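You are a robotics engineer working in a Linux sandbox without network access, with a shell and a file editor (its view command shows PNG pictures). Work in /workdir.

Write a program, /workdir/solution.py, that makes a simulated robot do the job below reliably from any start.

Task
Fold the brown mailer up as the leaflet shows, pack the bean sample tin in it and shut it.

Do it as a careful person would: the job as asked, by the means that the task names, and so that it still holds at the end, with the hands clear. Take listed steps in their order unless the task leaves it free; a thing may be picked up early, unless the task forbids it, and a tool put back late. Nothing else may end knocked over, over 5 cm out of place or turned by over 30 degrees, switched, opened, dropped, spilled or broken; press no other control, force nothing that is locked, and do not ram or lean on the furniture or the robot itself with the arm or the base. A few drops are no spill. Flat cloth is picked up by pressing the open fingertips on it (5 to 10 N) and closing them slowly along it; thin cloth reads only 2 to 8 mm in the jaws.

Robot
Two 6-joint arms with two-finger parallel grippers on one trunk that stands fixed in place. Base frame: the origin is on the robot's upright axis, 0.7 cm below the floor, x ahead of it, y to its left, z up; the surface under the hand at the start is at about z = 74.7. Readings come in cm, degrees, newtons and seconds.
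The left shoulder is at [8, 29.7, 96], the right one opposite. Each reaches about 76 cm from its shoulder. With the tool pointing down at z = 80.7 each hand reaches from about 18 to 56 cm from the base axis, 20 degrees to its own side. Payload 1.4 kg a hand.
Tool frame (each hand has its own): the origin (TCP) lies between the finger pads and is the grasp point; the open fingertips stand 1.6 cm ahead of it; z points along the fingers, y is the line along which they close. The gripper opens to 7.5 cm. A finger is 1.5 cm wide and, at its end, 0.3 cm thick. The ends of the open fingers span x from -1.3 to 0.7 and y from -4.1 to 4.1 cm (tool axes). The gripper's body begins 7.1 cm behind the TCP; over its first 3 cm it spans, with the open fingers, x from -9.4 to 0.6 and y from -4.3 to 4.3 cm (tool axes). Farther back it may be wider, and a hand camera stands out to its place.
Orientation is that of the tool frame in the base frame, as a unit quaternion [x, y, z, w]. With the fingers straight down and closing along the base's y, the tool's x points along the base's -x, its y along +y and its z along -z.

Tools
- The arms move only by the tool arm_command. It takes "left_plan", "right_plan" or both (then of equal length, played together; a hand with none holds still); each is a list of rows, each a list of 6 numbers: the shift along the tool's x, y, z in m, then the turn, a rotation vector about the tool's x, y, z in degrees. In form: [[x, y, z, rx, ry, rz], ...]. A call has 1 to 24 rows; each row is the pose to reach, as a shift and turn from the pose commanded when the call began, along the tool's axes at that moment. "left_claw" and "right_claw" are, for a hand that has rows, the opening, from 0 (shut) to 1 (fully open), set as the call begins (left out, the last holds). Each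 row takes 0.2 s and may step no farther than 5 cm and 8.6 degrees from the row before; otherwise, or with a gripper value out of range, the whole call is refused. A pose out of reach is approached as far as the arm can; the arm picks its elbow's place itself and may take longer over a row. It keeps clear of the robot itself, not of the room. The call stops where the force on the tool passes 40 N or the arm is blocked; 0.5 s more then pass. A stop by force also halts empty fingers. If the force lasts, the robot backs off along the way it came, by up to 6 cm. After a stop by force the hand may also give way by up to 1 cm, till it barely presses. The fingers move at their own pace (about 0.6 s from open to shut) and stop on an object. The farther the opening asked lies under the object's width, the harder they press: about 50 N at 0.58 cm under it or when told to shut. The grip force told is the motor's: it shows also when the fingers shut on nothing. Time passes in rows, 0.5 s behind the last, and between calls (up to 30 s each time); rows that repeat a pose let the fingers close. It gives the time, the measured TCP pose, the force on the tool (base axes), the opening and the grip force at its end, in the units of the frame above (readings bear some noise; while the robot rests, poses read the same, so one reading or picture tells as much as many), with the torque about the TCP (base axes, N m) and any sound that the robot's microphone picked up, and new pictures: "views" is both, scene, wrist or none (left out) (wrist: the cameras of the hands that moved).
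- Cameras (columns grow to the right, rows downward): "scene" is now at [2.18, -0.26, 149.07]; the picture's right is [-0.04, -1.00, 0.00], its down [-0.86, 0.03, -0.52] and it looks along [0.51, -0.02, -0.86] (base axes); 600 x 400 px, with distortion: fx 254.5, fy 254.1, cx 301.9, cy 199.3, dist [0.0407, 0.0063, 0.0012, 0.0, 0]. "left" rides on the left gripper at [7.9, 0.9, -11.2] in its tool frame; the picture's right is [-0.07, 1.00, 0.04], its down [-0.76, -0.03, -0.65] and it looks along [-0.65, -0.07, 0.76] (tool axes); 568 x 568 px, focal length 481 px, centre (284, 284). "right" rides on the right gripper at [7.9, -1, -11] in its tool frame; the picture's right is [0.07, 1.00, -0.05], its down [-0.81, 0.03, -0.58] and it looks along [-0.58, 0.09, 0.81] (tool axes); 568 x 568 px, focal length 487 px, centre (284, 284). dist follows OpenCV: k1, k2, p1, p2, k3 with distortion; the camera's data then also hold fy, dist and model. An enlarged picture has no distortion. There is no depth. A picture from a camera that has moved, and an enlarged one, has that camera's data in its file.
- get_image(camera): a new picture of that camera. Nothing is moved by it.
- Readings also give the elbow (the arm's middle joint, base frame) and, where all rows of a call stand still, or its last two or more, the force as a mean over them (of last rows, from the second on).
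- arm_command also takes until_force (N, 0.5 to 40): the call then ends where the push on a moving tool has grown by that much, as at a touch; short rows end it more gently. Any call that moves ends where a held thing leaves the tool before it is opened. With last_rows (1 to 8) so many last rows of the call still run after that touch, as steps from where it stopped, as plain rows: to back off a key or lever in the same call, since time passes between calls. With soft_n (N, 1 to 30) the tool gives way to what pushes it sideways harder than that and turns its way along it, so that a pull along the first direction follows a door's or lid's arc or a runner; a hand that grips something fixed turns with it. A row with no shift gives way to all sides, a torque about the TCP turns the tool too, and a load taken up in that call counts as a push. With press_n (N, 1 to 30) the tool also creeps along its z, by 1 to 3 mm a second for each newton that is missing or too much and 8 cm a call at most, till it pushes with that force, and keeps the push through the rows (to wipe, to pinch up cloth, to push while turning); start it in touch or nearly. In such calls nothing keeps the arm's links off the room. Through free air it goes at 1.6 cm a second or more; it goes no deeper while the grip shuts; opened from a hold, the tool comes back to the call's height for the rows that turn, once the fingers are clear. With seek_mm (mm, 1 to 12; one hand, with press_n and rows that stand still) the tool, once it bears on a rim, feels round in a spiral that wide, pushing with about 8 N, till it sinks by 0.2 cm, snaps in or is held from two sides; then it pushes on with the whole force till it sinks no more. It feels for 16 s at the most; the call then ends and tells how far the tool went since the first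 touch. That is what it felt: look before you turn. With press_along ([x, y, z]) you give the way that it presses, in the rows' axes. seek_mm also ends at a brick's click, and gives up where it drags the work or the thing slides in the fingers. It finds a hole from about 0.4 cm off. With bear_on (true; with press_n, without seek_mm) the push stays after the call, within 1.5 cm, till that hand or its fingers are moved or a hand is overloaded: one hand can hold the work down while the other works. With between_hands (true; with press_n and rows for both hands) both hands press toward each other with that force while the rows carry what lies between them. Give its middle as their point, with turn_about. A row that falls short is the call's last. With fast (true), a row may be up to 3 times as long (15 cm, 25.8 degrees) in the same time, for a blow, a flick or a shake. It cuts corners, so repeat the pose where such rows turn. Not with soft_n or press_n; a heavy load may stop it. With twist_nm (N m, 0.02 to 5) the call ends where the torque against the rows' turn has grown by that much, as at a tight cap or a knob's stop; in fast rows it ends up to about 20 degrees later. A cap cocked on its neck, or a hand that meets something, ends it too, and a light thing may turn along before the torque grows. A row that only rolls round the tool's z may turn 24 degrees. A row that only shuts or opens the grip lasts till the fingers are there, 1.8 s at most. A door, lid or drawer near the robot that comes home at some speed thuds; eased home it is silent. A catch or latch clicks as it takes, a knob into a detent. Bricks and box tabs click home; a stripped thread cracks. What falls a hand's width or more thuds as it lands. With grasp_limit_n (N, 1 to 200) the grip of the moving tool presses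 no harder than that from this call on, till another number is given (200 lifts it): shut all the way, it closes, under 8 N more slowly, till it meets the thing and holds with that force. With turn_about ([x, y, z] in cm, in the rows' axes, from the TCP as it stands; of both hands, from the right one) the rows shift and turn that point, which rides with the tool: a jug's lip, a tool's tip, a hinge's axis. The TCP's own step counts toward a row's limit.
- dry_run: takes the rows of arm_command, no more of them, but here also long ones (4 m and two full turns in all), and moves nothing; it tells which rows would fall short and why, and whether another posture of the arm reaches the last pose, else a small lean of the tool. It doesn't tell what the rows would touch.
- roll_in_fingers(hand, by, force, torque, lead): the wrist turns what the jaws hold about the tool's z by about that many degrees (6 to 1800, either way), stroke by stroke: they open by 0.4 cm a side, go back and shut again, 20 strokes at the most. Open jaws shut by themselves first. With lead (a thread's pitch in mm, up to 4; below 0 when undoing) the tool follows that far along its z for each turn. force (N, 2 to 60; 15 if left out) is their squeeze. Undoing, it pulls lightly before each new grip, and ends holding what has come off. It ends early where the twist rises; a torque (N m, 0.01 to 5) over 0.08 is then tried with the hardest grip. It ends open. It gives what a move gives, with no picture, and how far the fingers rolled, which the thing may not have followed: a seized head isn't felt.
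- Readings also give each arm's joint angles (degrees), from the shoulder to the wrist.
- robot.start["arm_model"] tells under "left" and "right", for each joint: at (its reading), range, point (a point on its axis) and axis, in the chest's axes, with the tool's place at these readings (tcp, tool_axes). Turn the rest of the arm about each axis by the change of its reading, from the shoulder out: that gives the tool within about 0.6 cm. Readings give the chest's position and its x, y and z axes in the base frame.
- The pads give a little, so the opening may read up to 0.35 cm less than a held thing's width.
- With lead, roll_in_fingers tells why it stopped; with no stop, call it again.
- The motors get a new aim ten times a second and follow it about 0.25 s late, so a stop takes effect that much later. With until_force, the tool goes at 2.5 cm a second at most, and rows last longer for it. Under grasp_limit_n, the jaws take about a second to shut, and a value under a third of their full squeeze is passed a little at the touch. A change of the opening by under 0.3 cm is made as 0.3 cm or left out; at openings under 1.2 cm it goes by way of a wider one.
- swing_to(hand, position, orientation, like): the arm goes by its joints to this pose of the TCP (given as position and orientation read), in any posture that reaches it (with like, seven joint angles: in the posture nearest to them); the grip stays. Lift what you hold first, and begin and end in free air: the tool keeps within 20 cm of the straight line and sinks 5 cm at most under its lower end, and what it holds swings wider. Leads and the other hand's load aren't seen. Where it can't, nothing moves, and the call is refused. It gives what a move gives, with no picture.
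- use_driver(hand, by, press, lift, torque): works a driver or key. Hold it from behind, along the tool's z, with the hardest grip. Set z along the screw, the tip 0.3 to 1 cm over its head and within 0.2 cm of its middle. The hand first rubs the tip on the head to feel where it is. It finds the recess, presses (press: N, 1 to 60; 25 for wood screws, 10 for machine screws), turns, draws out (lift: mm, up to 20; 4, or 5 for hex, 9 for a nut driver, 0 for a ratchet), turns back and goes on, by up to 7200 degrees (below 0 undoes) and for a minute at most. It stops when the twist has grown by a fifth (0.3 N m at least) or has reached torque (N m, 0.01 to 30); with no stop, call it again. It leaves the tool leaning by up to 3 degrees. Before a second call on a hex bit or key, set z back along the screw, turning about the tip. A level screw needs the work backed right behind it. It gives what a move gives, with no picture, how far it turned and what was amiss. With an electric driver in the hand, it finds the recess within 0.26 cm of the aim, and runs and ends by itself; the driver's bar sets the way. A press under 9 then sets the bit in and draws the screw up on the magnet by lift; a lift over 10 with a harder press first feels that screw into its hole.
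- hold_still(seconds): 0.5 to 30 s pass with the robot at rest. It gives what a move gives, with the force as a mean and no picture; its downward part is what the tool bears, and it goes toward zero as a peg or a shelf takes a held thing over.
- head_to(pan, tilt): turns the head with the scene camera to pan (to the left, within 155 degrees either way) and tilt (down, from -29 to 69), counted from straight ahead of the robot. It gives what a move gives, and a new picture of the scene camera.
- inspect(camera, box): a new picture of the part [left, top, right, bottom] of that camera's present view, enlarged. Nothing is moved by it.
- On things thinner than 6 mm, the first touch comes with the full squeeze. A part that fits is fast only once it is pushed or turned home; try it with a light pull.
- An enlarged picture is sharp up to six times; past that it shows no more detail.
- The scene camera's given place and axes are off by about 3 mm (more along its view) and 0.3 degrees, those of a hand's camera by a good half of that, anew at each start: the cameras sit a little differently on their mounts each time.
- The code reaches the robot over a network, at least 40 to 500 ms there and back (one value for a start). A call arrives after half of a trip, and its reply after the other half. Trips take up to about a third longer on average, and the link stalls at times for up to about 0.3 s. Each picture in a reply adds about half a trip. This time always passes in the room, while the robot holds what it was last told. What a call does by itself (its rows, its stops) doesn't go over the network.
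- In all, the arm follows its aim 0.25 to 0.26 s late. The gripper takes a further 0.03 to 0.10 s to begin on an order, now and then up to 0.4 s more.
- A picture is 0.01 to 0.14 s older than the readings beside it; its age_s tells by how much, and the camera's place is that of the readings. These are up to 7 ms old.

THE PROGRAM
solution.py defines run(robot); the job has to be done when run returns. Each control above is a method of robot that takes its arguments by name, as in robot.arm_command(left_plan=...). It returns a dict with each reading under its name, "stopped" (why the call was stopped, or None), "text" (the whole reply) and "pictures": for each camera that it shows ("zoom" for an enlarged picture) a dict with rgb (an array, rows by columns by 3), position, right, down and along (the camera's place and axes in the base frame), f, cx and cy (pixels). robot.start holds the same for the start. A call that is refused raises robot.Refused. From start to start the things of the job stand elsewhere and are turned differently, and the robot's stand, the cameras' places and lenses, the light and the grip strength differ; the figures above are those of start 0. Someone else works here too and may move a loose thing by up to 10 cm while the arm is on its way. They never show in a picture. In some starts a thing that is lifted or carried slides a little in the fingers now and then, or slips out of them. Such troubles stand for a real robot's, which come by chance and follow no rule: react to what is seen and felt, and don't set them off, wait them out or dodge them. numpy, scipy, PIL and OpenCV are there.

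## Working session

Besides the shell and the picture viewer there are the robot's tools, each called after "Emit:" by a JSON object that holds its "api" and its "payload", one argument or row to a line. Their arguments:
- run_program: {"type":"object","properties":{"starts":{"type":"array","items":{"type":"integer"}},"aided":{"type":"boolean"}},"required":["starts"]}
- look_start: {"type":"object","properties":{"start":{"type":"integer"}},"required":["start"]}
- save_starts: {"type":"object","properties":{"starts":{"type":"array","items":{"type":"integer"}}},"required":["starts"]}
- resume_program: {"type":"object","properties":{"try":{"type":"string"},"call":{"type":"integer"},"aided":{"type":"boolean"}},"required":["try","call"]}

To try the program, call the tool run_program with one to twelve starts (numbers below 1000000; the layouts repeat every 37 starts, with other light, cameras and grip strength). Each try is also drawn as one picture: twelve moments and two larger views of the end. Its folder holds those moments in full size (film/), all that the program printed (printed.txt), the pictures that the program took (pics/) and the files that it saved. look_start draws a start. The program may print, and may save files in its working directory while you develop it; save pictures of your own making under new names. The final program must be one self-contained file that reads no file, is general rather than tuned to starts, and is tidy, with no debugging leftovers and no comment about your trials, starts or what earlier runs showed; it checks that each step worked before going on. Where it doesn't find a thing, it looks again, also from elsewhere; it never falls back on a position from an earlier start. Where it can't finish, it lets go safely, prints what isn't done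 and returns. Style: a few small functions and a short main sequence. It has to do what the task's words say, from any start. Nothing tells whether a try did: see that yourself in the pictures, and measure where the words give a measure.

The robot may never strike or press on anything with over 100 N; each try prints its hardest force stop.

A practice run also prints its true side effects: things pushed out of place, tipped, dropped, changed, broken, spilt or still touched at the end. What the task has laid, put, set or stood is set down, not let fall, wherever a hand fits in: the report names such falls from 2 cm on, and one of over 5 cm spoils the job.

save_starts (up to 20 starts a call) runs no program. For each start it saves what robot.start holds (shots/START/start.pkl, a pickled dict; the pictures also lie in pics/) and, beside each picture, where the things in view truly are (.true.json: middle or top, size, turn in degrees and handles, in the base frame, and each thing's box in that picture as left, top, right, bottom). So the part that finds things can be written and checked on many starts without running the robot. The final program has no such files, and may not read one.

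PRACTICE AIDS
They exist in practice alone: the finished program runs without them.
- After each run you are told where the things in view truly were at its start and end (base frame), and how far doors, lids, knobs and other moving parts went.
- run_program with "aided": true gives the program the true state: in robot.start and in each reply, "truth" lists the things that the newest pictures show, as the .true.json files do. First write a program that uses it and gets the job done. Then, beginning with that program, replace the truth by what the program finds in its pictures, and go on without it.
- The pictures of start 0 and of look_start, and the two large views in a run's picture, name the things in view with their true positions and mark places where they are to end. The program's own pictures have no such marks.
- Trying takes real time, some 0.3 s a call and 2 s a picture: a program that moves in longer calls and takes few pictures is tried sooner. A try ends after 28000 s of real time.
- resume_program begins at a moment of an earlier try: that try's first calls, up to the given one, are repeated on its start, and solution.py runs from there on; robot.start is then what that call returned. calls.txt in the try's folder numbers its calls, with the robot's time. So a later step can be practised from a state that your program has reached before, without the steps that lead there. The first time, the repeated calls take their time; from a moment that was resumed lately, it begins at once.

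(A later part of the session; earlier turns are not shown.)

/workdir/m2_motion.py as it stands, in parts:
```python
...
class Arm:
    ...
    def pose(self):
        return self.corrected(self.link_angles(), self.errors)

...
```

Emit:
{"api": "run_program", "payload": {
  "starts": [38,39,46,51,49,50,42,45,37,53,44,47],
  "aided": true
}}

```text
start 38: the program ran to its end; ended at 346 s after 151 calls; force stops 0; side effects: none; picture: runs/113_start38/film.png
truly, at the start (base frame, cm): brown mailer middle [41.1, 19.9, 74.8], turned -22.0 degrees; bean sample tin middle [69.8, 0.4, 76.3], turned -65.0 degrees; brown mailer inside top [41.3, 20.3, 74.9], turned -22.0 degrees; brown mailer left back ear middle [32.3, 34.0, 74.8], turned to 0.0 degrees (shut 90.0, open 0.0); brown mailer left outer wall middle [28.2, 25.2, 74.8], turned to 0.0 degrees (shut 90.0, open 0.0); brown mailer left wall top middle [25.0, 26.5, 74.8], turned to 0.0 degrees (shut 90.0, open 0.0); brown mailer back wall middle [44.9, 29.0, 74.8], turned to -0.0 degrees (shut 90.0, open 0.0); brown mailer left inner wall middle [21.8, 27.8, 74.8], turned to 0.0 degrees (shut 90.0, open 0.0); brown mailer left lid wing middle [37.4, 42.6, 74.8], turned to 0.0 degrees (shut 90.0, open 0.0); brown mailer left front ear middle [25.0, 16.1, 74.8], turned to -0.0 degrees (shut 90.0, open 0.0); brown mailer lid middle [48.5, 37.9, 74.8], turned to -0.0 degrees (shut 90.0, open 0.0); brown mailer front wall middle [37.4, 10.8, 74.8], turned to 0.0 degrees (shut 90.0, open 0.0); brown mailer right back ear middle [57.3, 23.7, 74.8], turned to 0.0 degrees (shut 90.0, open 0.0); brown mailer right outer wall middle [54.1, 14.6, 74.8], turned to 0.0 degrees (shut 90.0, open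 0.0); brown mailer tuck flap middle [52.0, 46.5, 74.8], turned to -0.0 degrees (shut 90.0, open 0.0); brown mailer right lid wing middle [59.7, 33.4, 74.8], turned to 0.0 degrees (shut 90.0, open 0.0)
truly, at the end (base frame, cm): brown mailer middle [42.1, 8.8, 74.8], turned -91.0 degrees; bean sample tin middle [70.3, -18.4, 76.3], turned -58.0 degrees; brown mailer inside top [42.5, 8.8, 75.0], turned -91.0 degrees; brown mailer left front ear middle [32.6, 22.4, 74.8], turned to 0.0 degrees (shut 90.0, open 0.0); brown mailer left wall top middle [42.3, 26.3, 74.8], turned to 0.0 degrees (shut 90.0, open 0.0); brown mailer left inner wall middle [42.3, 29.7, 74.8], turned to -0.0 degrees (shut 90.0, open 0.0); brown mailer left outer wall middle [42.3, 22.8, 74.8], turned to 0.0 degrees (shut 90.0, open 0.0); brown mailer front wall middle [32.4, 8.9, 74.8], turned to 0.1 degrees (shut 90.0, open 0.0); brown mailer left back ear middle [51.9, 22.2, 74.8], turned to 0.1 degrees (shut 90.0, open 0.0); brown mailer right front ear middle [32.3, -4.6, 74.8], turned to 0.0 degrees (shut 90.0, open 0.0); brown mailer back wall middle [51.9, 8.7, 74.8], turned to -0.0 degrees (shut 90.0, open 0.0); brown mailer right outer wall middle [42.0, -5.2, 74.8], turned to -0.0 degrees (shut 90.0, open 0.0); brown mailer left lid wing middle [61.8, 20.7, 74.8], turned to 0.2 degrees (shut 90.0, open 0.0); brown mailer right wall top middle [42.0, -8.7, 74.8], turned to 0.2 degrees (shut 90.0, open 0.0); brown mailer lid middle [61.6, 8.6, 74.8], turned to 0.0 degrees (shut 90.0, open 0.0); brown mailer right back ear middle [51.7, -4.8, 74.8], turned to 0.0 degrees (shut 90.0, open 0.0)
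truly, parts that move: brown mailer left back ear turns from 90 (shut) to 0 (open) degrees: 0 at the start, 0 to 0.1 on the way, 0.1 at the end; brown mailer left outer wall turns from 90 (shut) to 0 (open) degrees: 0 at the start, 0 to 0 on the way, 0 at the end; brown mailer left wall top turns from 90 (shut) to 0 (open) degrees: 0 at the start, 0 to 0 on the way, 0 at the end; brown mailer back wall turns from 90 (shut) to 0 (open) degrees: -0 at the start, -0 to -0 on the way, -0 at the end; brown mailer left inner wall turns from 90 (shut) to 0 (open) degrees: 0 at the start, 0 to 0 on the way, -0 at the end; brown mailer left lid wing turns from 90 (shut) to 0 (open) degrees: 0 at the start, 0 to 0.2 on the way, 0.2 at the end; brown mailer left front ear turns from 90 (shut) to 0 (open) degrees: -0 at the start, -0 to -0 on the way, 0 at the end; brown mailer lid turns from 90 (shut) to 0 (open) degrees: -0 at the start, -0 to -0 on the way, 0 at the end
EXC Failed('the left hand was stopped on its way') [('main', 2093), ('make_room', 1887), ('calibrate', 925), ('travel', 826)]
END 318s

start 39: the program ran to its end; ended at 1807 s after 710 calls; force stops 0; side effects: none; picture: runs/113_start39/film.png
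truly, at the start (base frame, cm): brown mailer middle [27.5, 22.9, 74.9], turned -75.0 degrees; bean sample tin middle [63.4, 22.1, 76.4], turned 79.0 degrees; brown mailer inside top [27.9, 23.0, 75.0], turned -75.0 degrees; brown mailer left inner wall middle [22.1, 43.1, 74.9], turned to 0.0 degrees (shut 90.0, open 0.0); brown mailer left back ear middle [33.3, 38.5, 74.9], turned to 0.0 degrees (shut 90.0, open 0.0); brown mailer left wall top middle [22.9, 39.8, 74.9], turned to 0.0 degrees (shut 90.0, open 0.0); brown mailer left outer wall middle [23.9, 36.4, 74.9], turned to 0.0 degrees (shut 90.0, open 0.0); leaflet middle [43.8, 64.9, 88.0], turned -28.0 degrees; brown mailer left lid wing middle [43.3, 39.7, 74.9], turned to 0.0 degrees (shut 90.0, open 0.0); brown mailer back wall middle [37.0, 25.5, 74.9], turned to -0.0 degrees (shut 90.0, open 0.0); brown mailer lid middle [46.3, 28.0, 74.9], turned to -0.0 degrees (shut 90.0, open 0.0); brown mailer front wall middle [18.1, 20.3, 74.9], turned to 0.0 degrees (shut 90.0, open 0.0); brown mailer tuck flap middle [55.3, 30.4, 74.9], turned to -0.0 degrees (shut 90.0, open 0.0); brown mailer right back ear middle [40.4, 12.4, 74.9], turned to 0.0 degrees (shut 90.0, open 0.0); brown mailer right lid wing middle [49.6, 16.4, 74.9], turned to 0.0 degrees (shut 90.0, open 0.0); brown mailer right inner wall middle [33.0, 2.7, 74.9], turned to 0.0 degrees (shut 90.0, open 0.0)
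truly, at the end (base frame, cm): brown mailer middle [43.2, 10.3, 74.9], turned -84.0 degrees; bean sample tin middle [73.0, -12.6, 76.4], turned 23.0 degrees; brown mailer inside top [43.6, 10.3, 75.0], turned -84.0 degrees; leaflet middle [43.8, 64.9, 88.0], turned -28.0 degrees
truly, parts that move: brown mailer left inner wall turns from 90 (shut) to 0 (open) degrees: 0 at the start, 0 to 1 on the way, 0.1 at the end; brown mailer left back ear turns from 90 (shut) to 0 (open) degrees: 0 at the start, -5.2 to 169.8 on the way, 92.8 at the end; brown mailer left wall top turns from 90 (shut) to 0 (open) degrees: 0 at the start, -0.2 to 2.3 on the way, -0.1 at the end; brown mailer left outer wall turns from 90 (shut) to 0 (open) degrees: 0 at the start, -0.1 to 4.3 on the way, 0.4 at the end; brown mailer left lid wing turns from 90 (shut) to 0 (open) degrees: 0 at the start, 0 to 0.7 on the way, 0.5 at the end; brown mailer back wall turns from 90 (shut) to 0 (open) degrees: -0 at the start, -0 to 138.8 on the way, 71.4 at the end; brown mailer lid turns from 90 (shut) to 0 (open) degrees: -0 at the start, -29 to 12.2 on the way, -10.8 at the end; brown mailer front wall turns from 90 (shut) to 0 (open) degrees: 0 at the start, 0 to 92 on the way, 69.4 at the end
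EXC Failed('could not lock the right wall') [('main', 2093), ('fold_sides', 1952), ('ensure', 1844)]
END 2707s

start 46: the program ran to its end; ended at 1936 s after 771 calls; force stops 0; side effects: none; picture: runs/113_start46/film.png
truly, at the start (base frame, cm): brown mailer middle [30.9, 15.1, 73.2], turned -64.0 degrees; bean sample tin middle [65.7, 2.9, 74.7], turned 35.0 degrees; brown mailer inside top [31.3, 15.3, 73.3], turned -64.0 degrees; brown mailer back wall middle [39.7, 19.4, 73.2], turned to -0.0 degrees (shut 90.0, open 0.0); brown mailer left back ear middle [33.7, 31.5, 73.2], turned to 0.0 degrees (shut 90.0, open 0.0); brown mailer left outer wall middle [24.8, 27.7, 73.2], turned to 0.0 degrees (shut 90.0, open 0.0); brown mailer left wall top middle [23.2, 30.8, 73.2], turned to 0.0 degrees (shut 90.0, open 0.0); brown mailer left inner wall middle [21.7, 33.9, 73.2], turned to 0.0 degrees (shut 90.0, open 0.0); brown mailer left lid wing middle [43.2, 34.5, 73.2], turned to 0.0 degrees (shut 90.0, open 0.0); brown mailer lid middle [48.4, 23.6, 73.2], turned to -0.0 degrees (shut 90.0, open 0.0); brown mailer front wall middle [22.1, 10.8, 73.2], turned to 0.0 degrees (shut 90.0, open 0.0); brown mailer right back ear middle [45.5, 7.2, 73.2], turned to 0.0 degrees (shut 90.0, open 0.0); brown mailer right outer wall middle [37.0, 2.5, 73.2], turned to 0.0 degrees (shut 90.0, open 0.0); brown mailer right lid wing middle [53.8, 12.9, 73.2], turned to 0.0 degrees (shut 90.0, open 0.0); brown mailer right wall top middle [38.6, -0.6, 73.2], turned to 0.0 degrees (shut 90.0, open 0.0); brown mailer tuck flap middle [56.7, 27.7, 73.2], turned to -0.0 degrees (shut 90.0, open 0.0)
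truly, at the end (base frame, cm): brown mailer middle [41.7, 2.9, 73.2], turned -94.0 degrees; bean sample tin middle [41.4, 4.2, 75.0], turned 87.0 degrees; brown mailer inside top [42.1, 2.9, 73.3], turned -94.0 degrees
truly, parts that move: brown mailer back wall turns from 90 (shut) to 0 (open) degrees: -0 at the start, -0 to 133.5 on the way, 90.9 at the end; brown mailer left back ear turns from 90 (shut) to 0 (open) degrees: 0 at the start, -8.3 to 165.4 on the way, 89.6 at the end; brown mailer left outer wall turns from 90 (shut) to 0 (open) degrees: 0 at the start, 0 to 90.4 on the way, 89.6 at the end; brown mailer left wall top turns from 90 (shut) to 0 (open) degrees: 0 at the start, -0.3 to 109.8 on the way, 93.1 at the end; brown mailer left inner wall turns from 90 (shut) to 0 (open) degrees: 0 at the start, 0 to 111 on the way, 86.2 at the end; brown mailer left lid wing turns from 90 (shut) to 0 (open) degrees: 0 at the start, -8.3 to 161.2 on the way, 90.1 at the end; brown mailer lid turns from 90 (shut) to 0 (open) degrees: -0 at the start, -26.8 to 91.1 on the way, 91.1 at the end; brown mailer front wall turns from 90 (shut) to 0 (open) degrees: 0 at the start, 0 to 92 on the way, 89.5 at the end
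END 2814s

start 51: the program ran to its end; ended at 1910 s after 771 calls; force stops 0; side effects: none; picture: runs/113_start51/film.png
truly, at the start (base frame, cm): brown mailer middle [33.2, 5.2, 74.8], turned -52.0 degrees; bean sample tin middle [58.8, -2.2, 76.4], turned 129.0 degrees; brown mailer inside top [33.5, 5.5, 75.0], turned -52.0 degrees; brown mailer left outer wall middle [24.6, 16.3, 74.8], turned to 0.0 degrees (shut 90.0, open 0.0); brown mailer left back ear middle [32.6, 21.8, 74.8], turned to 0.0 degrees (shut 90.0, open 0.0); brown mailer left wall top middle [22.5, 19.1, 74.8], turned to 0.0 degrees (shut 90.0, open 0.0); brown mailer back wall middle [40.9, 11.2, 74.8], turned to -0.0 degrees (shut 90.0, open 0.0); brown mailer left inner wall middle [20.4, 21.8, 74.8], turned to 0.0 degrees (shut 90.0, open 0.0); brown mailer left front ear middle [17.3, 10.0, 74.8], turned to -0.0 degrees (shut 90.0, open 0.0); brown mailer right front ear middle [33.7, -11.3, 74.8], turned to -0.0 degrees (shut 90.0, open 0.0); brown mailer front wall middle [25.4, -0.7, 74.8], turned to 0.0 degrees (shut 90.0, open 0.0); brown mailer left lid wing middle [41.4, 26.8, 74.8], turned to 0.0 degrees (shut 90.0, open 0.0); brown mailer lid middle [48.6, 17.1, 74.8], turned to -0.0 degrees (shut 90.0, open 0.0); brown mailer right outer wall middle [41.7, -5.8, 74.8], turned to 0.0 degrees (shut 90.0, open 0.0); brown mailer right wall top middle [43.8, -8.6, 74.8], turned to 0.0 degrees (shut 90.0, open 0.0); brown mailer right inner wall middle [45.9, -11.3, 74.8], turned to 0.0 degrees (shut 90.0, open 0.0)
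truly, at the end (base frame, cm): bean sample tin middle [41.5, 2.7, 76.7], turned -89.0 degrees
truly, parts that move: brown mailer left outer wall turns from 90 (shut) to 0 (open) degrees: 0 at the start, 0 to 90.5 on the way, 89.6 at the end; brown mailer left back ear turns from 90 (shut) to 0 (open) degrees: 0 at the start, -5.9 to 172 on the way, 89.6 at the end; brown mailer left wall top turns from 90 (shut) to 0 (open) degrees: 0 at the start, -0.3 to 100.1 on the way, 92.2 at the end; brown mailer back wall turns from 90 (shut) to 0 (open) degrees: -0 at the start, -0 to 139.1 on the way, 91.2 at the end; brown mailer left inner wall turns from 90 (shut) to 0 (open) degrees: 0 at the start, 0 to 108.8 on the way, 87.1 at the end; brown mailer left front ear turns from 90 (shut) to 0 (open) degrees: -0 at the start, -0 to 167.1 on the way, 89.6 at the end; brown mailer right front ear turns from 90 (shut) to 0 (open) degrees: -0 at the start, -0 to 163.5 on the way, 89.6 at the end; brown mailer front wall turns from 90 (shut) to 0 (open) degrees: 0 at the start, 0 to 92 on the way, 89.2 at the end
END 2731s

start 49: the program ran to its end; ended at 2057 s after 811 calls; force stops 0; side effects: none; picture: runs/113_start49/film.png
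truly, at the start (base frame, cm): brown mailer middle [44.6, 0.9, 74.0], turned -33.0 degrees; bean sample tin middle [73.0, -34.0, 75.5], turned -172.0 degrees; brown mailer inside top [44.9, 1.3, 74.1], turned -33.0 degrees; brown mailer left wall top middle [30.1, 10.6, 74.0], turned to 0.0 degrees (shut 90.0, open 0.0); brown mailer left inner wall middle [27.2, 12.5, 74.0], turned to 0.0 degrees (shut 90.0, open 0.0); brown mailer left outer wall middle [33.0, 8.7, 74.0], turned to 0.0 degrees (shut 90.0, open 0.0); brown mailer left front ear middle [28.1, 0.3, 74.0], turned to -0.0 degrees (shut 90.0, open 0.0); brown mailer left back ear middle [38.7, 16.4, 74.0], turned to 0.0 degrees (shut 90.0, open 0.0); brown mailer front wall middle [39.3, -7.2, 74.0], turned to 0.0 degrees (shut 90.0, open 0.0); brown mailer back wall middle [50.1, 9.1, 74.0], turned to -0.0 degrees (shut 90.0, open 0.0); brown mailer left lid wing middle [45.4, 23.9, 74.0], turned to 0.0 degrees (shut 90.0, open 0.0); brown mailer lid middle [55.4, 17.2, 74.0], turned to -0.0 degrees (shut 90.0, open 0.0); brown mailer right front ear middle [50.6, -14.6, 74.0], turned to -0.0 degrees (shut 90.0, open 0.0); brown mailer right outer wall middle [56.3, -6.8, 74.0], turned to 0.0 degrees (shut 90.0, open 0.0); brown mailer right back ear middle [61.2, 1.6, 74.0], turned to 0.0 degrees (shut 90.0, open 0.0)
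truly, at the end (base frame, cm): brown mailer middle [41.7, 2.3, 74.0], turned -87.0 degrees; bean sample tin middle [41.3, 3.1, 75.8], turned -87.0 degrees; brown mailer inside top [42.1, 2.3, 74.1], turned -87.0 degrees
truly, parts that move: brown mailer left wall top turns from 90 (shut) to 0 (open) degrees: 0 at the start, -0.3 to 103.9 on the way, 90.4 at the end; brown mailer left inner wall turns from 90 (shut) to 0 (open) degrees: 0 at the start, 0 to 111.1 on the way, 89 at the end; brown mailer left outer wall turns from 90 (shut) to 0 (open) degrees: 0 at the start, 0 to 90.5 on the way, 89.6 at the end; brown mailer left front ear turns from 90 (shut) to 0 (open) degrees: -0 at the start, -0 to 166.1 on the way, 89.6 at the end; brown mailer left back ear turns from 90 (shut) to 0 (open) degrees: 0 at the start, -5.7 to 172 on the way, 89.6 at the end; brown mailer front wall turns from 90 (shut) to 0 (open) degrees: 0 at the start, 0 to 92 on the way, 89.2 at the end; brown mailer back wall turns from 90 (shut) to 0 (open) degrees: -0 at the start, -0 to 139 on the way, 91.1 at the end; brown mailer left lid wing turns from 90 (shut) to 0 (open) degrees: 0 at the start, 0 to 163 on the way, 90 at the end
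END 2848s

start 50: the program ran to its end; ended at 1992 s after 734 calls; force stops 0; side effects: none; picture: runs/113_start50/film.png
truly, at the start (base frame, cm): brown mailer middle [37.8, 7.5, 74.4], turned -59.0 degrees; bean sample tin middle [61.8, -21.2, 75.9], turned -91.0 degrees; brown mailer inside top [38.2, 7.7, 74.5], turned -59.0 degrees; brown mailer left outer wall middle [30.6, 19.5, 74.4], turned to 0.0 degrees (shut 90.0, open 0.0); brown mailer left back ear middle [39.1, 24.0, 74.4], turned to 0.0 degrees (shut 90.0, open 0.0); brown mailer left wall top middle [28.8, 22.5, 74.4], turned to 0.0 degrees (shut 90.0, open 0.0); brown mailer back wall middle [46.2, 12.6, 74.4], turned to -0.0 degrees (shut 90.0, open 0.0); brown mailer left inner wall middle [27.0, 25.4, 74.4], turned to 0.0 degrees (shut 90.0, open 0.0); brown mailer left front ear middle [22.6, 14.1, 74.4], turned to -0.0 degrees (shut 90.0, open 0.0); brown mailer left lid wing middle [48.4, 28.0, 74.4], turned to 0.0 degrees (shut 90.0, open 0.0); brown mailer front wall middle [29.4, 2.5, 74.4], turned to 0.0 degrees (shut 90.0, open 0.0); brown mailer lid middle [54.5, 17.5, 74.4], turned to -0.0 degrees (shut 90.0, open 0.0); brown mailer right back ear middle [53.1, 1.0, 74.4], turned to 0.0 degrees (shut 90.0, open 0.0); brown mailer right outer wall middle [45.1, -4.5, 74.4], turned to 0.0 degrees (shut 90.0, open 0.0); brown mailer right front ear middle [36.5, -9.0, 74.4], turned to -0.0 degrees (shut 90.0, open 0.0); brown mailer tuck flap middle [62.4, 22.3, 74.4], turned to -0.0 degrees (shut 90.0, open 0.0)
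truly, at the end (base frame, cm): brown mailer middle [41.8, -2.3, 74.4], turned -93.0 degrees; bean sample tin middle [41.5, -1.4, 76.2], turned 87.0 degrees; brown mailer inside top [42.2, -2.3, 74.5], turned -93.0 degrees
truly, parts that move: brown mailer left outer wall turns from 90 (shut) to 0 (open) degrees: 0 at the start, 0 to 90.5 on the way, 89.6 at the end; brown mailer left back ear turns from 90 (shut) to 0 (open) degrees: 0 at the start, -12.8 to 170.2 on the way, 89.6 at the end; brown mailer left wall top turns from 90 (shut) to 0 (open) degrees: 0 at the start, -0.3 to 114.6 on the way, 91.3 at the end; brown mailer back wall turns from 90 (shut) to 0 (open) degrees: -0 at the start, -0 to 139.5 on the way, 91 at the end; brown mailer left inner wall turns from 90 (shut) to 0 (open) degrees: 0 at the start, 0 to 109.8 on the way, 88.1 at the end; brown mailer left front ear turns from 90 (shut) to 0 (open) degrees: -0 at the start, -0 to 170.2 on the way, 89.6 at the end; brown mailer left lid wing turns from 90 (shut) to 0 (open) degrees: 0 at the start, 0 to 157.8 on the way, 89.7 at the end; brown mailer front wall turns from 90 (shut) to 0 (open) degrees: 0 at the start, 0 to 92 on the way, 89.3 at the end
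END 2908s

start 42: the program ran to its end; ended at 1967 s after 732 calls; force stops 1, the hardest at 40 N; side effects: none; picture: runs/113_start42/film.png
truly, at the start (base frame, cm): brown mailer middle [30.5, 7.9, 74.9], turned -46.0 degrees; bean sample tin middle [61.6, -13.5, 76.4], turned -175.0 degrees; brown mailer inside top [30.7, 8.2, 75.0], turned -46.0 degrees; brown mailer back wall middle [37.5, 14.7, 74.9], turned to -0.0 degrees (shut 90.0, open 0.0); brown mailer left outer wall middle [20.8, 18.1, 74.9], turned to 0.0 degrees (shut 90.0, open 0.0); brown mailer left back ear middle [28.1, 24.4, 74.9], turned to 0.0 degrees (shut 90.0, open 0.0); brown mailer front wall middle [23.4, 1.2, 74.9], turned to 0.0 degrees (shut 90.0, open 0.0); brown mailer left wall top middle [18.4, 20.6, 74.9], turned to 0.0 degrees (shut 90.0, open 0.0); brown mailer lid middle [44.5, 21.4, 74.9], turned to -0.0 degrees (shut 90.0, open 0.0); brown mailer left inner wall middle [16.0, 23.0, 74.9], turned to 0.0 degrees (shut 90.0, open 0.0); brown mailer left lid wing middle [36.3, 30.2, 74.9], turned to 0.0 degrees (shut 90.0, open 0.0); brown mailer right outer wall middle [40.1, -2.2, 74.9], turned to 0.0 degrees (shut 90.0, open 0.0); brown mailer right back ear middle [46.8, 4.9, 74.9], turned to 0.0 degrees (shut 90.0, open 0.0); brown mailer right wall top middle [42.6, -4.7, 74.9], turned to 0.0 degrees (shut 90.0, open 0.0); brown mailer right front ear middle [32.8, -8.5, 74.9], turned to -0.0 degrees (shut 90.0, open 0.0); brown mailer right lid wing middle [53.0, 12.8, 74.9], turned to 0.0 degrees (shut 90.0, open 0.0)
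truly, at the end (base frame, cm): brown mailer middle [42.0, 2.7, 74.9], turned -89.0 degrees
truly, parts that move: brown mailer back wall turns from 90 (shut) to 0 (open) degrees: -0 at the start, -0 to 137.1 on the way, 91.1 at the end; brown mailer left outer wall turns from 90 (shut) to 0 (open) degrees: 0 at the start, 0 to 90.5 on the way, 89.6 at the end; brown mailer left back ear turns from 90 (shut) to 0 (open) degrees: 0 at the start, -8.3 to 170.4 on the way, 89.6 at the end; brown mailer front wall turns from 90 (shut) to 0 (open) degrees: 0 at the start, 0 to 92 on the way, 89.3 at the end; brown mailer left wall top turns from 90 (shut) to 0 (open) degrees: 0 at the start, -0.3 to 119.4 on the way, 91.5 at the end; brown mailer lid turns from 90 (shut) to 0 (open) degrees: -0 at the start, -27.7 to 90.9 on the way, 90.9 at the end; brown mailer left inner wall turns from 90 (shut) to 0 (open) degrees: 0 at the start, 0 to 110 on the way, 87.9 at the end; brown mailer left lid wing turns from 90 (shut) to 0 (open) degrees: 0 at the start, -13.6 to 160.8 on the way, 91.7 at the end
END 2855s

start 45: the program ran to its end; ended at 1925 s after 700 calls; force stops 0; side effects: none; picture: runs/113_start45/film.png
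truly, at the start (base frame, cm): brown mailer middle [32.1, 0.8, 74.5], turned -41.0 degrees; bean sample tin middle [55.7, -23.4, 76.0], turned -167.0 degrees; brown mailer inside top [32.3, 1.1, 74.6], turned -41.0 degrees; brown mailer left back ear middle [28.3, 17.0, 74.5], turned to 0.0 degrees (shut 90.0, open 0.0); brown mailer back wall middle [38.6, 8.2, 74.5], turned to -0.0 degrees (shut 90.0, open 0.0); brown mailer left outer wall middle [21.6, 10.1, 74.5], turned to 0.0 degrees (shut 90.0, open 0.0); brown mailer right front ear middle [35.8, -15.4, 74.5], turned to -0.0 degrees (shut 90.0, open 0.0); brown mailer left lid wing middle [36.0, 23.5, 74.5], turned to 0.0 degrees (shut 90.0, open 0.0); brown mailer left wall top middle [18.9, 12.4, 74.5], turned to 0.0 degrees (shut 90.0, open 0.0); brown mailer lid middle [44.9, 15.4, 74.5], turned to -0.0 degrees (shut 90.0, open 0.0); brown mailer left inner wall middle [16.4, 14.6, 74.5], turned to 0.0 degrees (shut 90.0, open 0.0); brown mailer right wall top middle [45.2, -10.7, 74.5], turned to 0.0 degrees (shut 90.0, open 0.0); brown mailer right inner wall middle [47.8, -13.0, 74.5], turned to 0.0 degrees (shut 90.0, open 0.0); brown mailer right outer wall middle [42.6, -8.4, 74.5], turned to 0.0 degrees (shut 90.0, open 0.0); brown mailer front wall middle [25.6, -6.5, 74.5], turned to 0.0 degrees (shut 90.0, open 0.0); brown mailer right back ear middle [48.6, -0.8, 74.5], turned to 0.0 degrees (shut 90.0, open 0.0)
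truly, at the end (base frame, cm): brown mailer middle [42.4, -0.9, 74.5], turned -93.0 degrees; bean sample tin middle [41.8, -0.4, 76.3], turned -92.0 degrees; brown mailer inside top [42.8, -1.0, 74.6], turned -93.0 degrees
truly, parts that move: brown mailer left back ear turns from 90 (shut) to 0 (open) degrees: 0 at the start, -5.5 to 171.8 on the way, 89.6 at the end; brown mailer back wall turns from 90 (shut) to 0 (open) degrees: -0 at the start, -0 to 138.7 on the way, 91 at the end; brown mailer left outer wall turns from 90 (shut) to 0 (open) degrees: 0 at the start, 0 to 90.5 on the way, 89.6 at the end; brown mailer right front ear turns from 90 (shut) to 0 (open) degrees: -0 at the start, -0.1 to 167.5 on the way, 89.6 at the end; brown mailer left lid wing turns from 90 (shut) to 0 (open) degrees: 0 at the start, 0 to 162.9 on the way, 91.1 at the end; brown mailer left wall top turns from 90 (shut) to 0 (open) degrees: 0 at the start, 0 to 101.9 on the way, 90.4 at the end; brown mailer lid turns from 90 (shut) to 0 (open) degrees: -0 at the start, -25.4 to 91.1 on the way, 91.1 at the end; brown mailer left inner wall turns from 90 (shut) to 0 (open) degrees: 0 at the start, 0 to 107.4 on the way, 88.9 at the end
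END 2839s

start 37: the program ran to its end; ended at 2012 s after 736 calls; force stops 0; side effects: none; picture: runs/113_start37/film.png
truly, at the start (base frame, cm): brown mailer middle [50.5, 18.9, 74.7], turned -98.0 degrees; bean sample tin middle [50.3, -22.5, 76.3], turned -19.0 degrees; brown mailer inside top [50.9, 18.8, 74.9], turned -98.0 degrees; brown mailer front wall middle [40.8, 20.3, 74.7], turned to 0.0 degrees (shut 90.0, open 0.0); brown mailer left front ear middle [42.9, 33.6, 74.7], turned to -0.0 degrees (shut 90.0, open 0.0); brown mailer right inner wall middle [47.5, -1.8, 74.7], turned to 0.0 degrees (shut 90.0, open 0.0); brown mailer right front ear middle [39.0, 7.0, 74.7], turned to -0.0 degrees (shut 90.0, open 0.0); brown mailer right wall top middle [48.0, 1.6, 74.7], turned to 0.0 degrees (shut 90.0, open 0.0); brown mailer left outer wall middle [52.5, 32.8, 74.7], turned to 0.0 degrees (shut 90.0, open 0.0); brown mailer left wall top middle [53.0, 36.2, 74.7], turned to 0.0 degrees (shut 90.0, open 0.0); brown mailer right outer wall middle [48.5, 5.0, 74.7], turned to 0.0 degrees (shut 90.0, open 0.0); brown mailer left inner wall middle [53.5, 39.6, 74.7], turned to 0.0 degrees (shut 90.0, open 0.0); brown mailer back wall middle [60.2, 17.5, 74.7], turned to -0.0 degrees (shut 90.0, open 0.0); brown mailer left back ear middle [62.0, 30.8, 74.7], turned to 0.0 degrees (shut 90.0, open 0.0); brown mailer right back ear middle [58.1, 4.2, 74.7], turned to 0.0 degrees (shut 90.0, open 0.0); brown mailer lid middle [69.7, 16.1, 74.7], turned to -0.0 degrees (shut 90.0, open 0.0)
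truly, at the end (base frame, cm): brown mailer middle [42.1, -7.2, 74.7], turned -95.0 degrees
truly, parts that move: brown mailer front wall turns from 90 (shut) to 0 (open) degrees: 0 at the start, -0.1 to 92 on the way, 89.6 at the end; brown mailer left front ear turns from 90 (shut) to 0 (open) degrees: -0 at the start, -0 to 169.7 on the way, 89.6 at the end; brown mailer right inner wall turns from 90 (shut) to 0 (open) degrees: 0 at the start, 0 to 110.8 on the way, 89.2 at the end; brown mailer right front ear turns from 90 (shut) to 0 (open) degrees: -0 at the start, -0 to 167.8 on the way, 89.6 at the end; brown mailer right wall top turns from 90 (shut) to 0 (open) degrees: 0 at the start, -0.3 to 102.1 on the way, 90.1 at the end; brown mailer left outer wall turns from 90 (shut) to 0 (open) degrees: 0 at the start, 0 to 90.5 on the way, 89.6 at the end; brown mailer left wall top turns from 90 (shut) to 0 (open) degrees: 0 at the start, -0.3 to 102.1 on the way, 91.2 at the end; brown mailer right outer wall turns from 90 (shut) to 0 (open) degrees: 0 at the start, 0 to 90.4 on the way, 89.6 at the end
END 2853s

start 53: the program ran to its end; ended at 1920 s after 780 calls; force stops 0; side effects: none; picture: runs/113_start53/film.png
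truly, at the start (base frame, cm): brown mailer middle [29.7, 18.2, 74.6], turned -30.0 degrees; bean sample tin middle [66.8, 13.7, 76.2], turned 26.0 degrees; brown mailer inside top [29.9, 18.5, 74.8], turned -30.0 degrees; brown mailer left back ear middle [22.8, 33.3, 74.6], turned to 0.0 degrees (shut 90.0, open 0.0); brown mailer back wall middle [34.6, 26.7, 74.6], turned to -0.0 degrees (shut 90.0, open 0.0); brown mailer left outer wall middle [17.6, 25.1, 74.6], turned to 0.0 degrees (shut 90.0, open 0.0); brown mailer left lid wing middle [29.0, 41.2, 74.6], turned to 0.0 degrees (shut 90.0, open 0.0); brown mailer left wall top middle [14.5, 26.9, 74.6], turned to 0.0 degrees (shut 90.0, open 0.0); brown mailer left inner wall middle [11.6, 28.6, 74.6], turned to 0.0 degrees (shut 90.0, open 0.0); brown mailer lid middle [39.4, 35.0, 74.6], turned to -0.0 degrees (shut 90.0, open 0.0); brown mailer left front ear middle [13.2, 16.5, 74.6], turned to -0.0 degrees (shut 90.0, open 0.0); brown mailer front wall middle [24.8, 9.7, 74.6], turned to 0.0 degrees (shut 90.0, open 0.0); brown mailer tuck flap middle [44.0, 43.1, 74.6], turned to -0.0 degrees (shut 90.0, open 0.0); brown mailer right back ear middle [46.2, 19.8, 74.6], turned to 0.0 degrees (shut 90.0, open 0.0); brown mailer right lid wing middle [49.9, 29.1, 74.6], turned to 0.0 degrees (shut 90.0, open 0.0); brown mailer right outer wall middle [41.8, 11.2, 74.6], turned to 0.0 degrees (shut 90.0, open 0.0)
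truly, at the end (base frame, cm): brown mailer middle [40.8, 7.6, 74.6], turned -90.0 degrees; bean sample tin middle [40.2, 8.3, 76.5], turned 89.0 degrees; leaflet middle [56.5, 54.7, 87.8], turned -37.0 degrees
truly, parts that move: brown mailer left back ear turns from 90 (shut) to 0 (open) degrees: 0 at the start, -5.1 to 172 on the way, 89.6 at the end; brown mailer back wall turns from 90 (shut) to 0 (open) degrees: -0 at the start, -0 to 138.6 on the way, 91 at the end; brown mailer left outer wall turns from 90 (shut) to 0 (open) degrees: 0 at the start, 0 to 90.5 on the way, 89.6 at the end; brown mailer left lid wing turns from 90 (shut) to 0 (open) degrees: 0 at the start, 0 to 162.3 on the way, 90.6 at the end; brown mailer left wall top turns from 90 (shut) to 0 (open) degrees: 0 at the start, -0.4 to 102.4 on the way, 94.9 at the end; brown mailer left inner wall turns from 90 (shut) to 0 (open) degrees: 0 at the start, 0 to 109.2 on the way, 85.2 at the end; brown mailer lid turns from 90 (shut) to 0 (open) degrees: -0 at the start, -27.1 to 91.1 on the way, 91.1 at the end; brown mailer left front ear turns from 90 (shut) to 0 (open) degrees: -0 at the start, -0 to 166.8 on the way, 89.6 at the end
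END 2744s

start 44: the program ran to its end; ended at 1944 s after 694 calls; force stops 0; side effects: none; picture: runs/113_start44/film.png
truly, at the start (base frame, cm): brown mailer middle [33.2, 15.5, 74.6], turned -83.0 degrees; bean sample tin middle [50.2, -12.4, 76.1], turned -62.0 degrees; brown mailer inside top [33.6, 15.5, 74.7], turned -83.0 degrees; brown mailer left outer wall middle [31.6, 29.4, 74.6], turned to 0.0 degrees (shut 90.0, open 0.0); brown mailer left wall top middle [31.1, 32.8, 74.6], turned to 0.0 degrees (shut 90.0, open 0.0); brown mailer left front ear middle [22.0, 27.7, 74.6], turned to -0.0 degrees (shut 90.0, open 0.0); brown mailer left back ear middle [41.2, 30.0, 74.6], turned to 0.0 degrees (shut 90.0, open 0.0); brown mailer front wall middle [23.5, 14.3, 74.6], turned to 0.0 degrees (shut 90.0, open 0.0); brown mailer back wall middle [43.0, 16.6, 74.6], turned to -0.0 degrees (shut 90.0, open 0.0); brown mailer left inner wall middle [30.7, 36.2, 74.6], turned to 0.0 degrees (shut 90.0, open 0.0); brown mailer left lid wing middle [51.2, 29.7, 74.6], turned to 0.0 degrees (shut 90.0, open 0.0); brown mailer lid middle [52.5, 17.8, 74.6], turned to -0.0 degrees (shut 90.0, open 0.0); brown mailer right outer wall middle [34.9, 1.6, 74.6], turned to 0.0 degrees (shut 90.0, open 0.0); brown mailer right front ear middle [25.2, 0.9, 74.6], turned to -0.0 degrees (shut 90.0, open 0.0); brown mailer right back ear middle [44.4, 3.2, 74.6], turned to 0.0 degrees (shut 90.0, open 0.0); brown mailer right wall top middle [35.3, -1.9, 74.6], turned to 0.0 degrees (shut 90.0, open 0.0)
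truly, at the end (base frame, cm): brown mailer middle [43.8, -3.3, 74.6], turned -89.0 degrees; bean sample tin middle [43.4, -2.5, 76.4], turned 92.0 degrees; brown mailer inside top [44.2, -3.3, 74.7], turned -89.0 degrees
truly, parts that move: brown mailer left outer wall turns from 90 (shut) to 0 (open) degrees: 0 at the start, 0 to 90.5 on the way, 89.6 at the end; brown mailer left wall top turns from 90 (shut) to 0 (open) degrees: 0 at the start, -0.3 to 104.5 on the way, 91.4 at the end; brown mailer left front ear turns from 90 (shut) to 0 (open) degrees: -0 at the start, -0 to 166.6 on the way, 89.6 at the end; brown mailer left back ear turns from 90 (shut) to 0 (open) degrees: 0 at the start, -5.5 to 172 on the way, 89.6 at the end; brown mailer front wall turns from 90 (shut) to 0 (open) degrees: 0 at the start, 0 to 92 on the way, 89.2 at the end; brown mailer back wall turns from 90 (shut) to 0 (open) degrees: -0 at the start, -0 to 138.2 on the way, 91.2 at the end; brown mailer left inner wall turns from 90 (shut) to 0 (open) degrees: 0 at the start, 0 to 110.3 on the way, 88 at the end; brown mailer left lid wing turns from 90 (shut) to 0 (open) degrees: 0 at the start, 0 to 164.1 on the way, 93 at the end
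END 2850s

start 47: the program ran to its end; ended at 2408 s after 904 calls; force stops 0; side effects: none; picture: runs/113_start47/film.png
truly, at the start (base frame, cm): brown mailer middle [43.0, 7.8, 73.3], turned -48.0 degrees; bean sample tin middle [70.7, 3.5, 74.9], turned 148.0 degrees; brown mailer inside top [43.3, 8.1, 73.5], turned -48.0 degrees; brown mailer front wall middle [35.8, 1.3, 73.3], turned to 0.0 degrees (shut 90.0, open 0.0); brown mailer left wall top middle [31.2, 20.8, 73.3], turned to 0.0 degrees (shut 90.0, open 0.0); brown mailer left outer wall middle [33.6, 18.2, 73.3], turned to 0.0 degrees (shut 90.0, open 0.0); brown mailer left front ear middle [26.8, 11.3, 73.3], turned to -0.0 degrees (shut 90.0, open 0.0); brown mailer left inner wall middle [28.9, 23.3, 73.3], turned to 0.0 degrees (shut 90.0, open 0.0); brown mailer right front ear middle [44.9, -8.6, 73.3], turned to -0.0 degrees (shut 90.0, open 0.0); brown mailer left back ear middle [41.1, 24.3, 73.3], turned to 0.0 degrees (shut 90.0, open 0.0); brown mailer right outer wall middle [52.4, -2.5, 73.3], turned to 0.0 degrees (shut 90.0, open 0.0); brown mailer right wall top middle [54.7, -5.1, 73.3], turned to 0.0 degrees (shut 90.0, open 0.0); brown mailer back wall middle [50.3, 14.4, 73.3], turned to -0.0 degrees (shut 90.0, open 0.0); brown mailer right inner wall middle [57.1, -7.6, 73.3], turned to 0.0 degrees (shut 90.0, open 0.0); brown mailer left lid wing middle [49.4, 30.0, 73.3], turned to 0.0 degrees (shut 90.0, open 0.0); brown mailer lid middle [57.4, 20.9, 73.3], turned to -0.0 degrees (shut 90.0, open 0.0)
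truly, at the end (base frame, cm): brown mailer middle [51.5, 5.9, 73.3], turned -98.0 degrees; bean sample tin middle [50.3, 6.9, 75.2], turned -97.0 degrees; brown mailer left outer wall middle [53.1, 16.6, 76.5], turned to 89.6 degrees (shut 90.0, open 0.0); brown mailer left inner wall middle [53.0, 15.9, 76.5], turned to 87.9 degrees (shut 90.0, open 0.0); brown mailer left wall top middle [53.0, 16.3, 79.6], turned to 91.5 degrees (shut 90.0, open 0.0); brown mailer left lid wing middle [52.6, 15.6, 81.2], turned to 88.2 degrees (shut 90.0, open 0.0); brown mailer front wall middle [45.0, 6.9, 76.5], turned to 90.7 degrees (shut 90.0, open 0.0); brown mailer left back ear middle [56.6, 15.8, 76.3], turned to 89.6 degrees (shut 90.0, open 0.0); brown mailer tuck flap middle [44.4, 6.9, 86.1], turned to 41.9 degrees (shut 90.0, open 0.0); brown mailer lid middle [52.6, 5.8, 83.1], turned to 56.6 degrees (shut 90.0, open 0.0); brown mailer back wall middle [58.0, 4.9, 76.5], turned to 91.0 degrees (shut 90.0, open 0.0); brown mailer right front ear middle [46.4, -4.0, 76.3], turned to 89.6 degrees (shut 90.0, open 0.0); brown mailer right inner wall middle [50.0, -4.1, 76.5], turned to 88.0 degrees (shut 90.0, open 0.0); brown mailer right lid wing middle [49.8, -3.6, 81.2], turned to 90.9 degrees (shut 90.0, open 0.0); brown mailer right outer wall middle [49.9, -4.8, 76.5], turned to 89.6 degrees (shut 90.0, open 0.0); brown mailer right wall top middle [50.0, -4.5, 79.6], turned to 91.4 degrees (shut 90.0, open 0.0)
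truly, parts that move: brown mailer front wall turns from 90 (shut) to 0 (open) degrees: 0 at the start, 0 to 92 on the way, 90.7 at the end; brown mailer left wall top turns from 90 (shut) to 0 (open) degrees: 0 at the start, 0 to 102 on the way, 91.5 at the end; brown mailer left outer wall turns from 90 (shut) to 0 (open) degrees: 0 at the start, 0 to 90.5 on the way, 89.6 at the end; brown mailer left front ear turns from 90 (shut) to 0 (open) degrees: -0 at the start, -0 to 164.9 on the way, 89.6 at the end; brown mailer left inner wall turns from 90 (shut) to 0 (open) degrees: 0 at the start, 0 to 108.5 on the way, 87.9 at the end; brown mailer right front ear turns from 90 (shut) to 0 (open) degrees: -0 at the start, -0 to 165.6 on the way, 89.6 at the end; brown mailer left back ear turns from 90 (shut) to 0 (open) degrees: 0 at the start, -5 to 170.1 on the way, 89.6 at the end; brown mailer right outer wall turns from 90 (shut) to 0 (open) degrees: 0 at the start, 0 to 90.4 on the way, 89.6 at the end
EXC Failed('could not fold the lid') [('main', 2093), ('shut', 1971), ('fold', 1864), ('ensure', 1844)]
END 3348s
```

```bash
cd /workdir; cat > sm <<'E'
#!/bin/sh
# sm run: troubles of all starts
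for d in /workdir/runs/$1_start*; do echo "== ${d##*_}"; awk '/^##/{a=$2} />>|Trying|ARMS|LIMIT|UNSTICK|cycle|While/ && !/heard: click/{print a, $0}' $d/full.txt | sed 's/  */ /g; s/; the commanded pose.*//' | cut -c1-${W:-130} | head -${N:-14}; done
E
chmod +x sm; ./sm 113; tail -22 runs/113_start38/full.txt | cut -c1-260
```

```text
== start37
462 493 cycle 1.05 91.2 90.7 90.1 90.4 89.0 clicks 2
525 556 cycle 1.09 89.8 90.4 90.0 69.4 109.2 clicks 2
525 558 cycle 1.09 89.7 90.4 90.0 69.3 109.4 clicks 2
525 560 cycle 0.96 89.7 90.4 90.1 91.4 88.8 clicks 4
619 LIMIT right [-18.8 -40.5 93.6 58.5 85.2 -2.1]
619 Trying to fold the left wing: the left hand strayed from its way
644 >> right hand out of reach, approached as far as the arm can: row 12 (row 12: the arm would meet the robot's body; short by 0.
644 Trying to fold the left wing: the right hand was stopped on its way
651 LIMIT right [-19.7 -49. 114. 61.7 97.9 34.7]
== start38
108 >> left hand out of reach, approached as far as the arm can: row 4 (row 4: the arm would meet the robot's body; short by 0.4 c
== start39
486 516 cycle 1.13 91.3 90.3 89.8 69.8 107.4 clicks 0
486 518 cycle 1.18 91.3 90.2 89.8 69.6 107.2 clicks 0
486 521 cycle 1.13 91.4 91.3 89.8 69.6 107.4 clicks 0
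486 523 cycle 1.25 91.3 91.3 89.8 70.0 105.5 clicks 0
486 525 cycle 1.16 91.4 91.3 89.8 69.7 107.5 clicks 0
486 527 cycle 1.16 91.3 91.3 89.8 69.6 107.1 clicks 0
486 529 cycle 0.99 91.4 91.3 89.9 69.4 109.3 clicks 0
486 531 cycle 1.29 91.3 91.3 89.7 70.6 104.4 clicks 0
486 >> stopped in row 8 (right hand): the held thing left the tool
566 >> stopped in row 4 (right hand): the held thing left the tool
566 582 cycle 0.99 91.3 91.3 89.9 69.3 109.8 clicks 0
566 584 cycle 1.25 91.3 91.3 89.8 69.8 106.1 clicks 0
566 587 cycle 0.92 90.3 91.4 90.0 69.7 110.3 clicks 0
566 589 cycle 1.26 90.1 91.3 89.8 69.9 105.7 clicks 0
== start42
372 >> stopped in row 3 (right hand): the force on the tool passed its limit at 40 N (the readings are from after the stop)
372 Trying to hold the front: the right hand was stopped
466 498 cycle 1.19 91.2 89.3 90.4 68.8 109.9 clicks 0
466 500 cycle 1.04 91.2 89.4 89.9 90.0 90.5 clicks 2
532 565 cycle 0.99 89.8 89.4 90.2 91.1 88.6 clicks 4
== start44
444 476 cycle 0.99 91.2 88.3 90.0 91.4 88.4 clicks 2
508 541 cycle 1.06 89.8 88.7 90.3 91.4 87.9 clicks 4
660 >> stopped in row 3 (left hand): the held thing left the tool
== start45
456 488 cycle 1.06 91.2 88.0 90.2 90.5 88.9 clicks 2
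520 551 cycle 1.06 89.9 88.9 89.6 90.3 89.2 clicks 4
== start46
503 534 cycle 0.99 91.2 88.2 89.8 89.7 90.7 clicks 2
567 600 cycle 1.06 89.8 88.9 90.2 91.6 87.8 clicks 4
737 >> stopped in row 1 (right hand): the held thing left the tool
== start47
471 503 cycle 1.06 91.2 87.8 89.9 90.7 88.6 clicks 2
567 599 cycle 1.09 89.7 88.6 90.4 91.8 88.0 clicks 4
662 Trying to turn the mailer to face the robot: the fingers did not land on what they were to slide
763 Trying to fold the left wing: the left hand strayed from its way
== start49
540 573 cycle 1.07 91.2 89.1 90.0 91.5 87.9 clicks 2
605 638 cycle 1.12 89.9 89.2 90.4 68.8 109.9 clicks 2
605 640 cycle 1.07 89.9 89.2 90.0 90.0 89.3 clicks 4
777 >> stopped in row 1 (right hand): the held thing left the tool
== start50
480 512 cycle 1.06 91.2 88.5 89.9 69.5 109.0 clicks 0
480 514 cycle 1.06 91.2 87.9 90.3 69.3 109.3 clicks 0
480 517 cycle 0.95 90.7 89.9 90.1 91.2 89.2 clicks 2
549 582 cycle 1.04 89.8 89.8 90.3 91.2 88.1 clicks 4
643 LIMIT right [ 11.8 -47.1 101.2 56.8 93.4 17.8]
== start51
444 475 cycle 1.07 91.2 86.7 89.9 91.8 87.5 clicks 2
526 556 cycle 1.04 89.7 88.6 90.0 91.7 87.7 clicks 4
714 Trying to fold the lid: the right fingers slid off the card
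== start53
487 518 cycle 1.08 91.2 89.1 89.9 69.4 109.3 clicks 0
487 520 cycle 1.03 91.2 89.0 89.6 91.0 88.9 clicks 2
569 602 cycle 1.06 89.7 89.1 90.0 90.3 89.0 clicks 4
  calibrated left [ 0. -0.  0.  0.]
  calibrated right [-0.  0.  0. -0.]
station [ 42.    9.   75.4 -90. ] blank [ 41.5  19.7  75.4 -22.1] tin [ 70.1   0.4  75.4 115.4] edge 48 22
## 48 slide the tin aside 81s
  slide left 2.5 [ 70.1   0.4  75.4 115.4] [72.   9.  77.3] [70.9 -3.3 77.3] [ 68. -24.] [ 0.  -0.8 -0.5] -0.1 1.0
## 59 slide the tin aside 102s
  slide right 2.5 [ 69.9 -11.1  75.4 120.7] [72.3 -2.3 77.3] [ 71.  -11.   77.3] [ 68. -24.] [-0.2 -0.8 -0.5] 0.0 1.0
## 70 turn the mailer to face the robot 123s
  drag [ 41.8  13.3  75.4 -62.9] [-7.  19.   0.3] [7.  0.  0.3] 26
## 90 turn the mailer to face the robot 182s
  drag [ 42.    9.   75.4 -90. ] [-7.   9.5  0.3] [14.   0.   0.3] 27
## 108 turn the mailer to face the robot 236s
  drag [ 42.    9.   75.4 -90. ] [-7.   9.5  0.3] [14.  -0.   0.3] 27
  >> left hand out of reach, approached as far as the arm can: row 4 (row 4: the arm would meet the robot's body; short by 0.4 cm and 5.0 degrees)
EXC Failed('the left hand was stopped on its way') [('main', 2093), ('make_room', 1887), ('calibrate', 925), ('travel', 826)]
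END 318s
```

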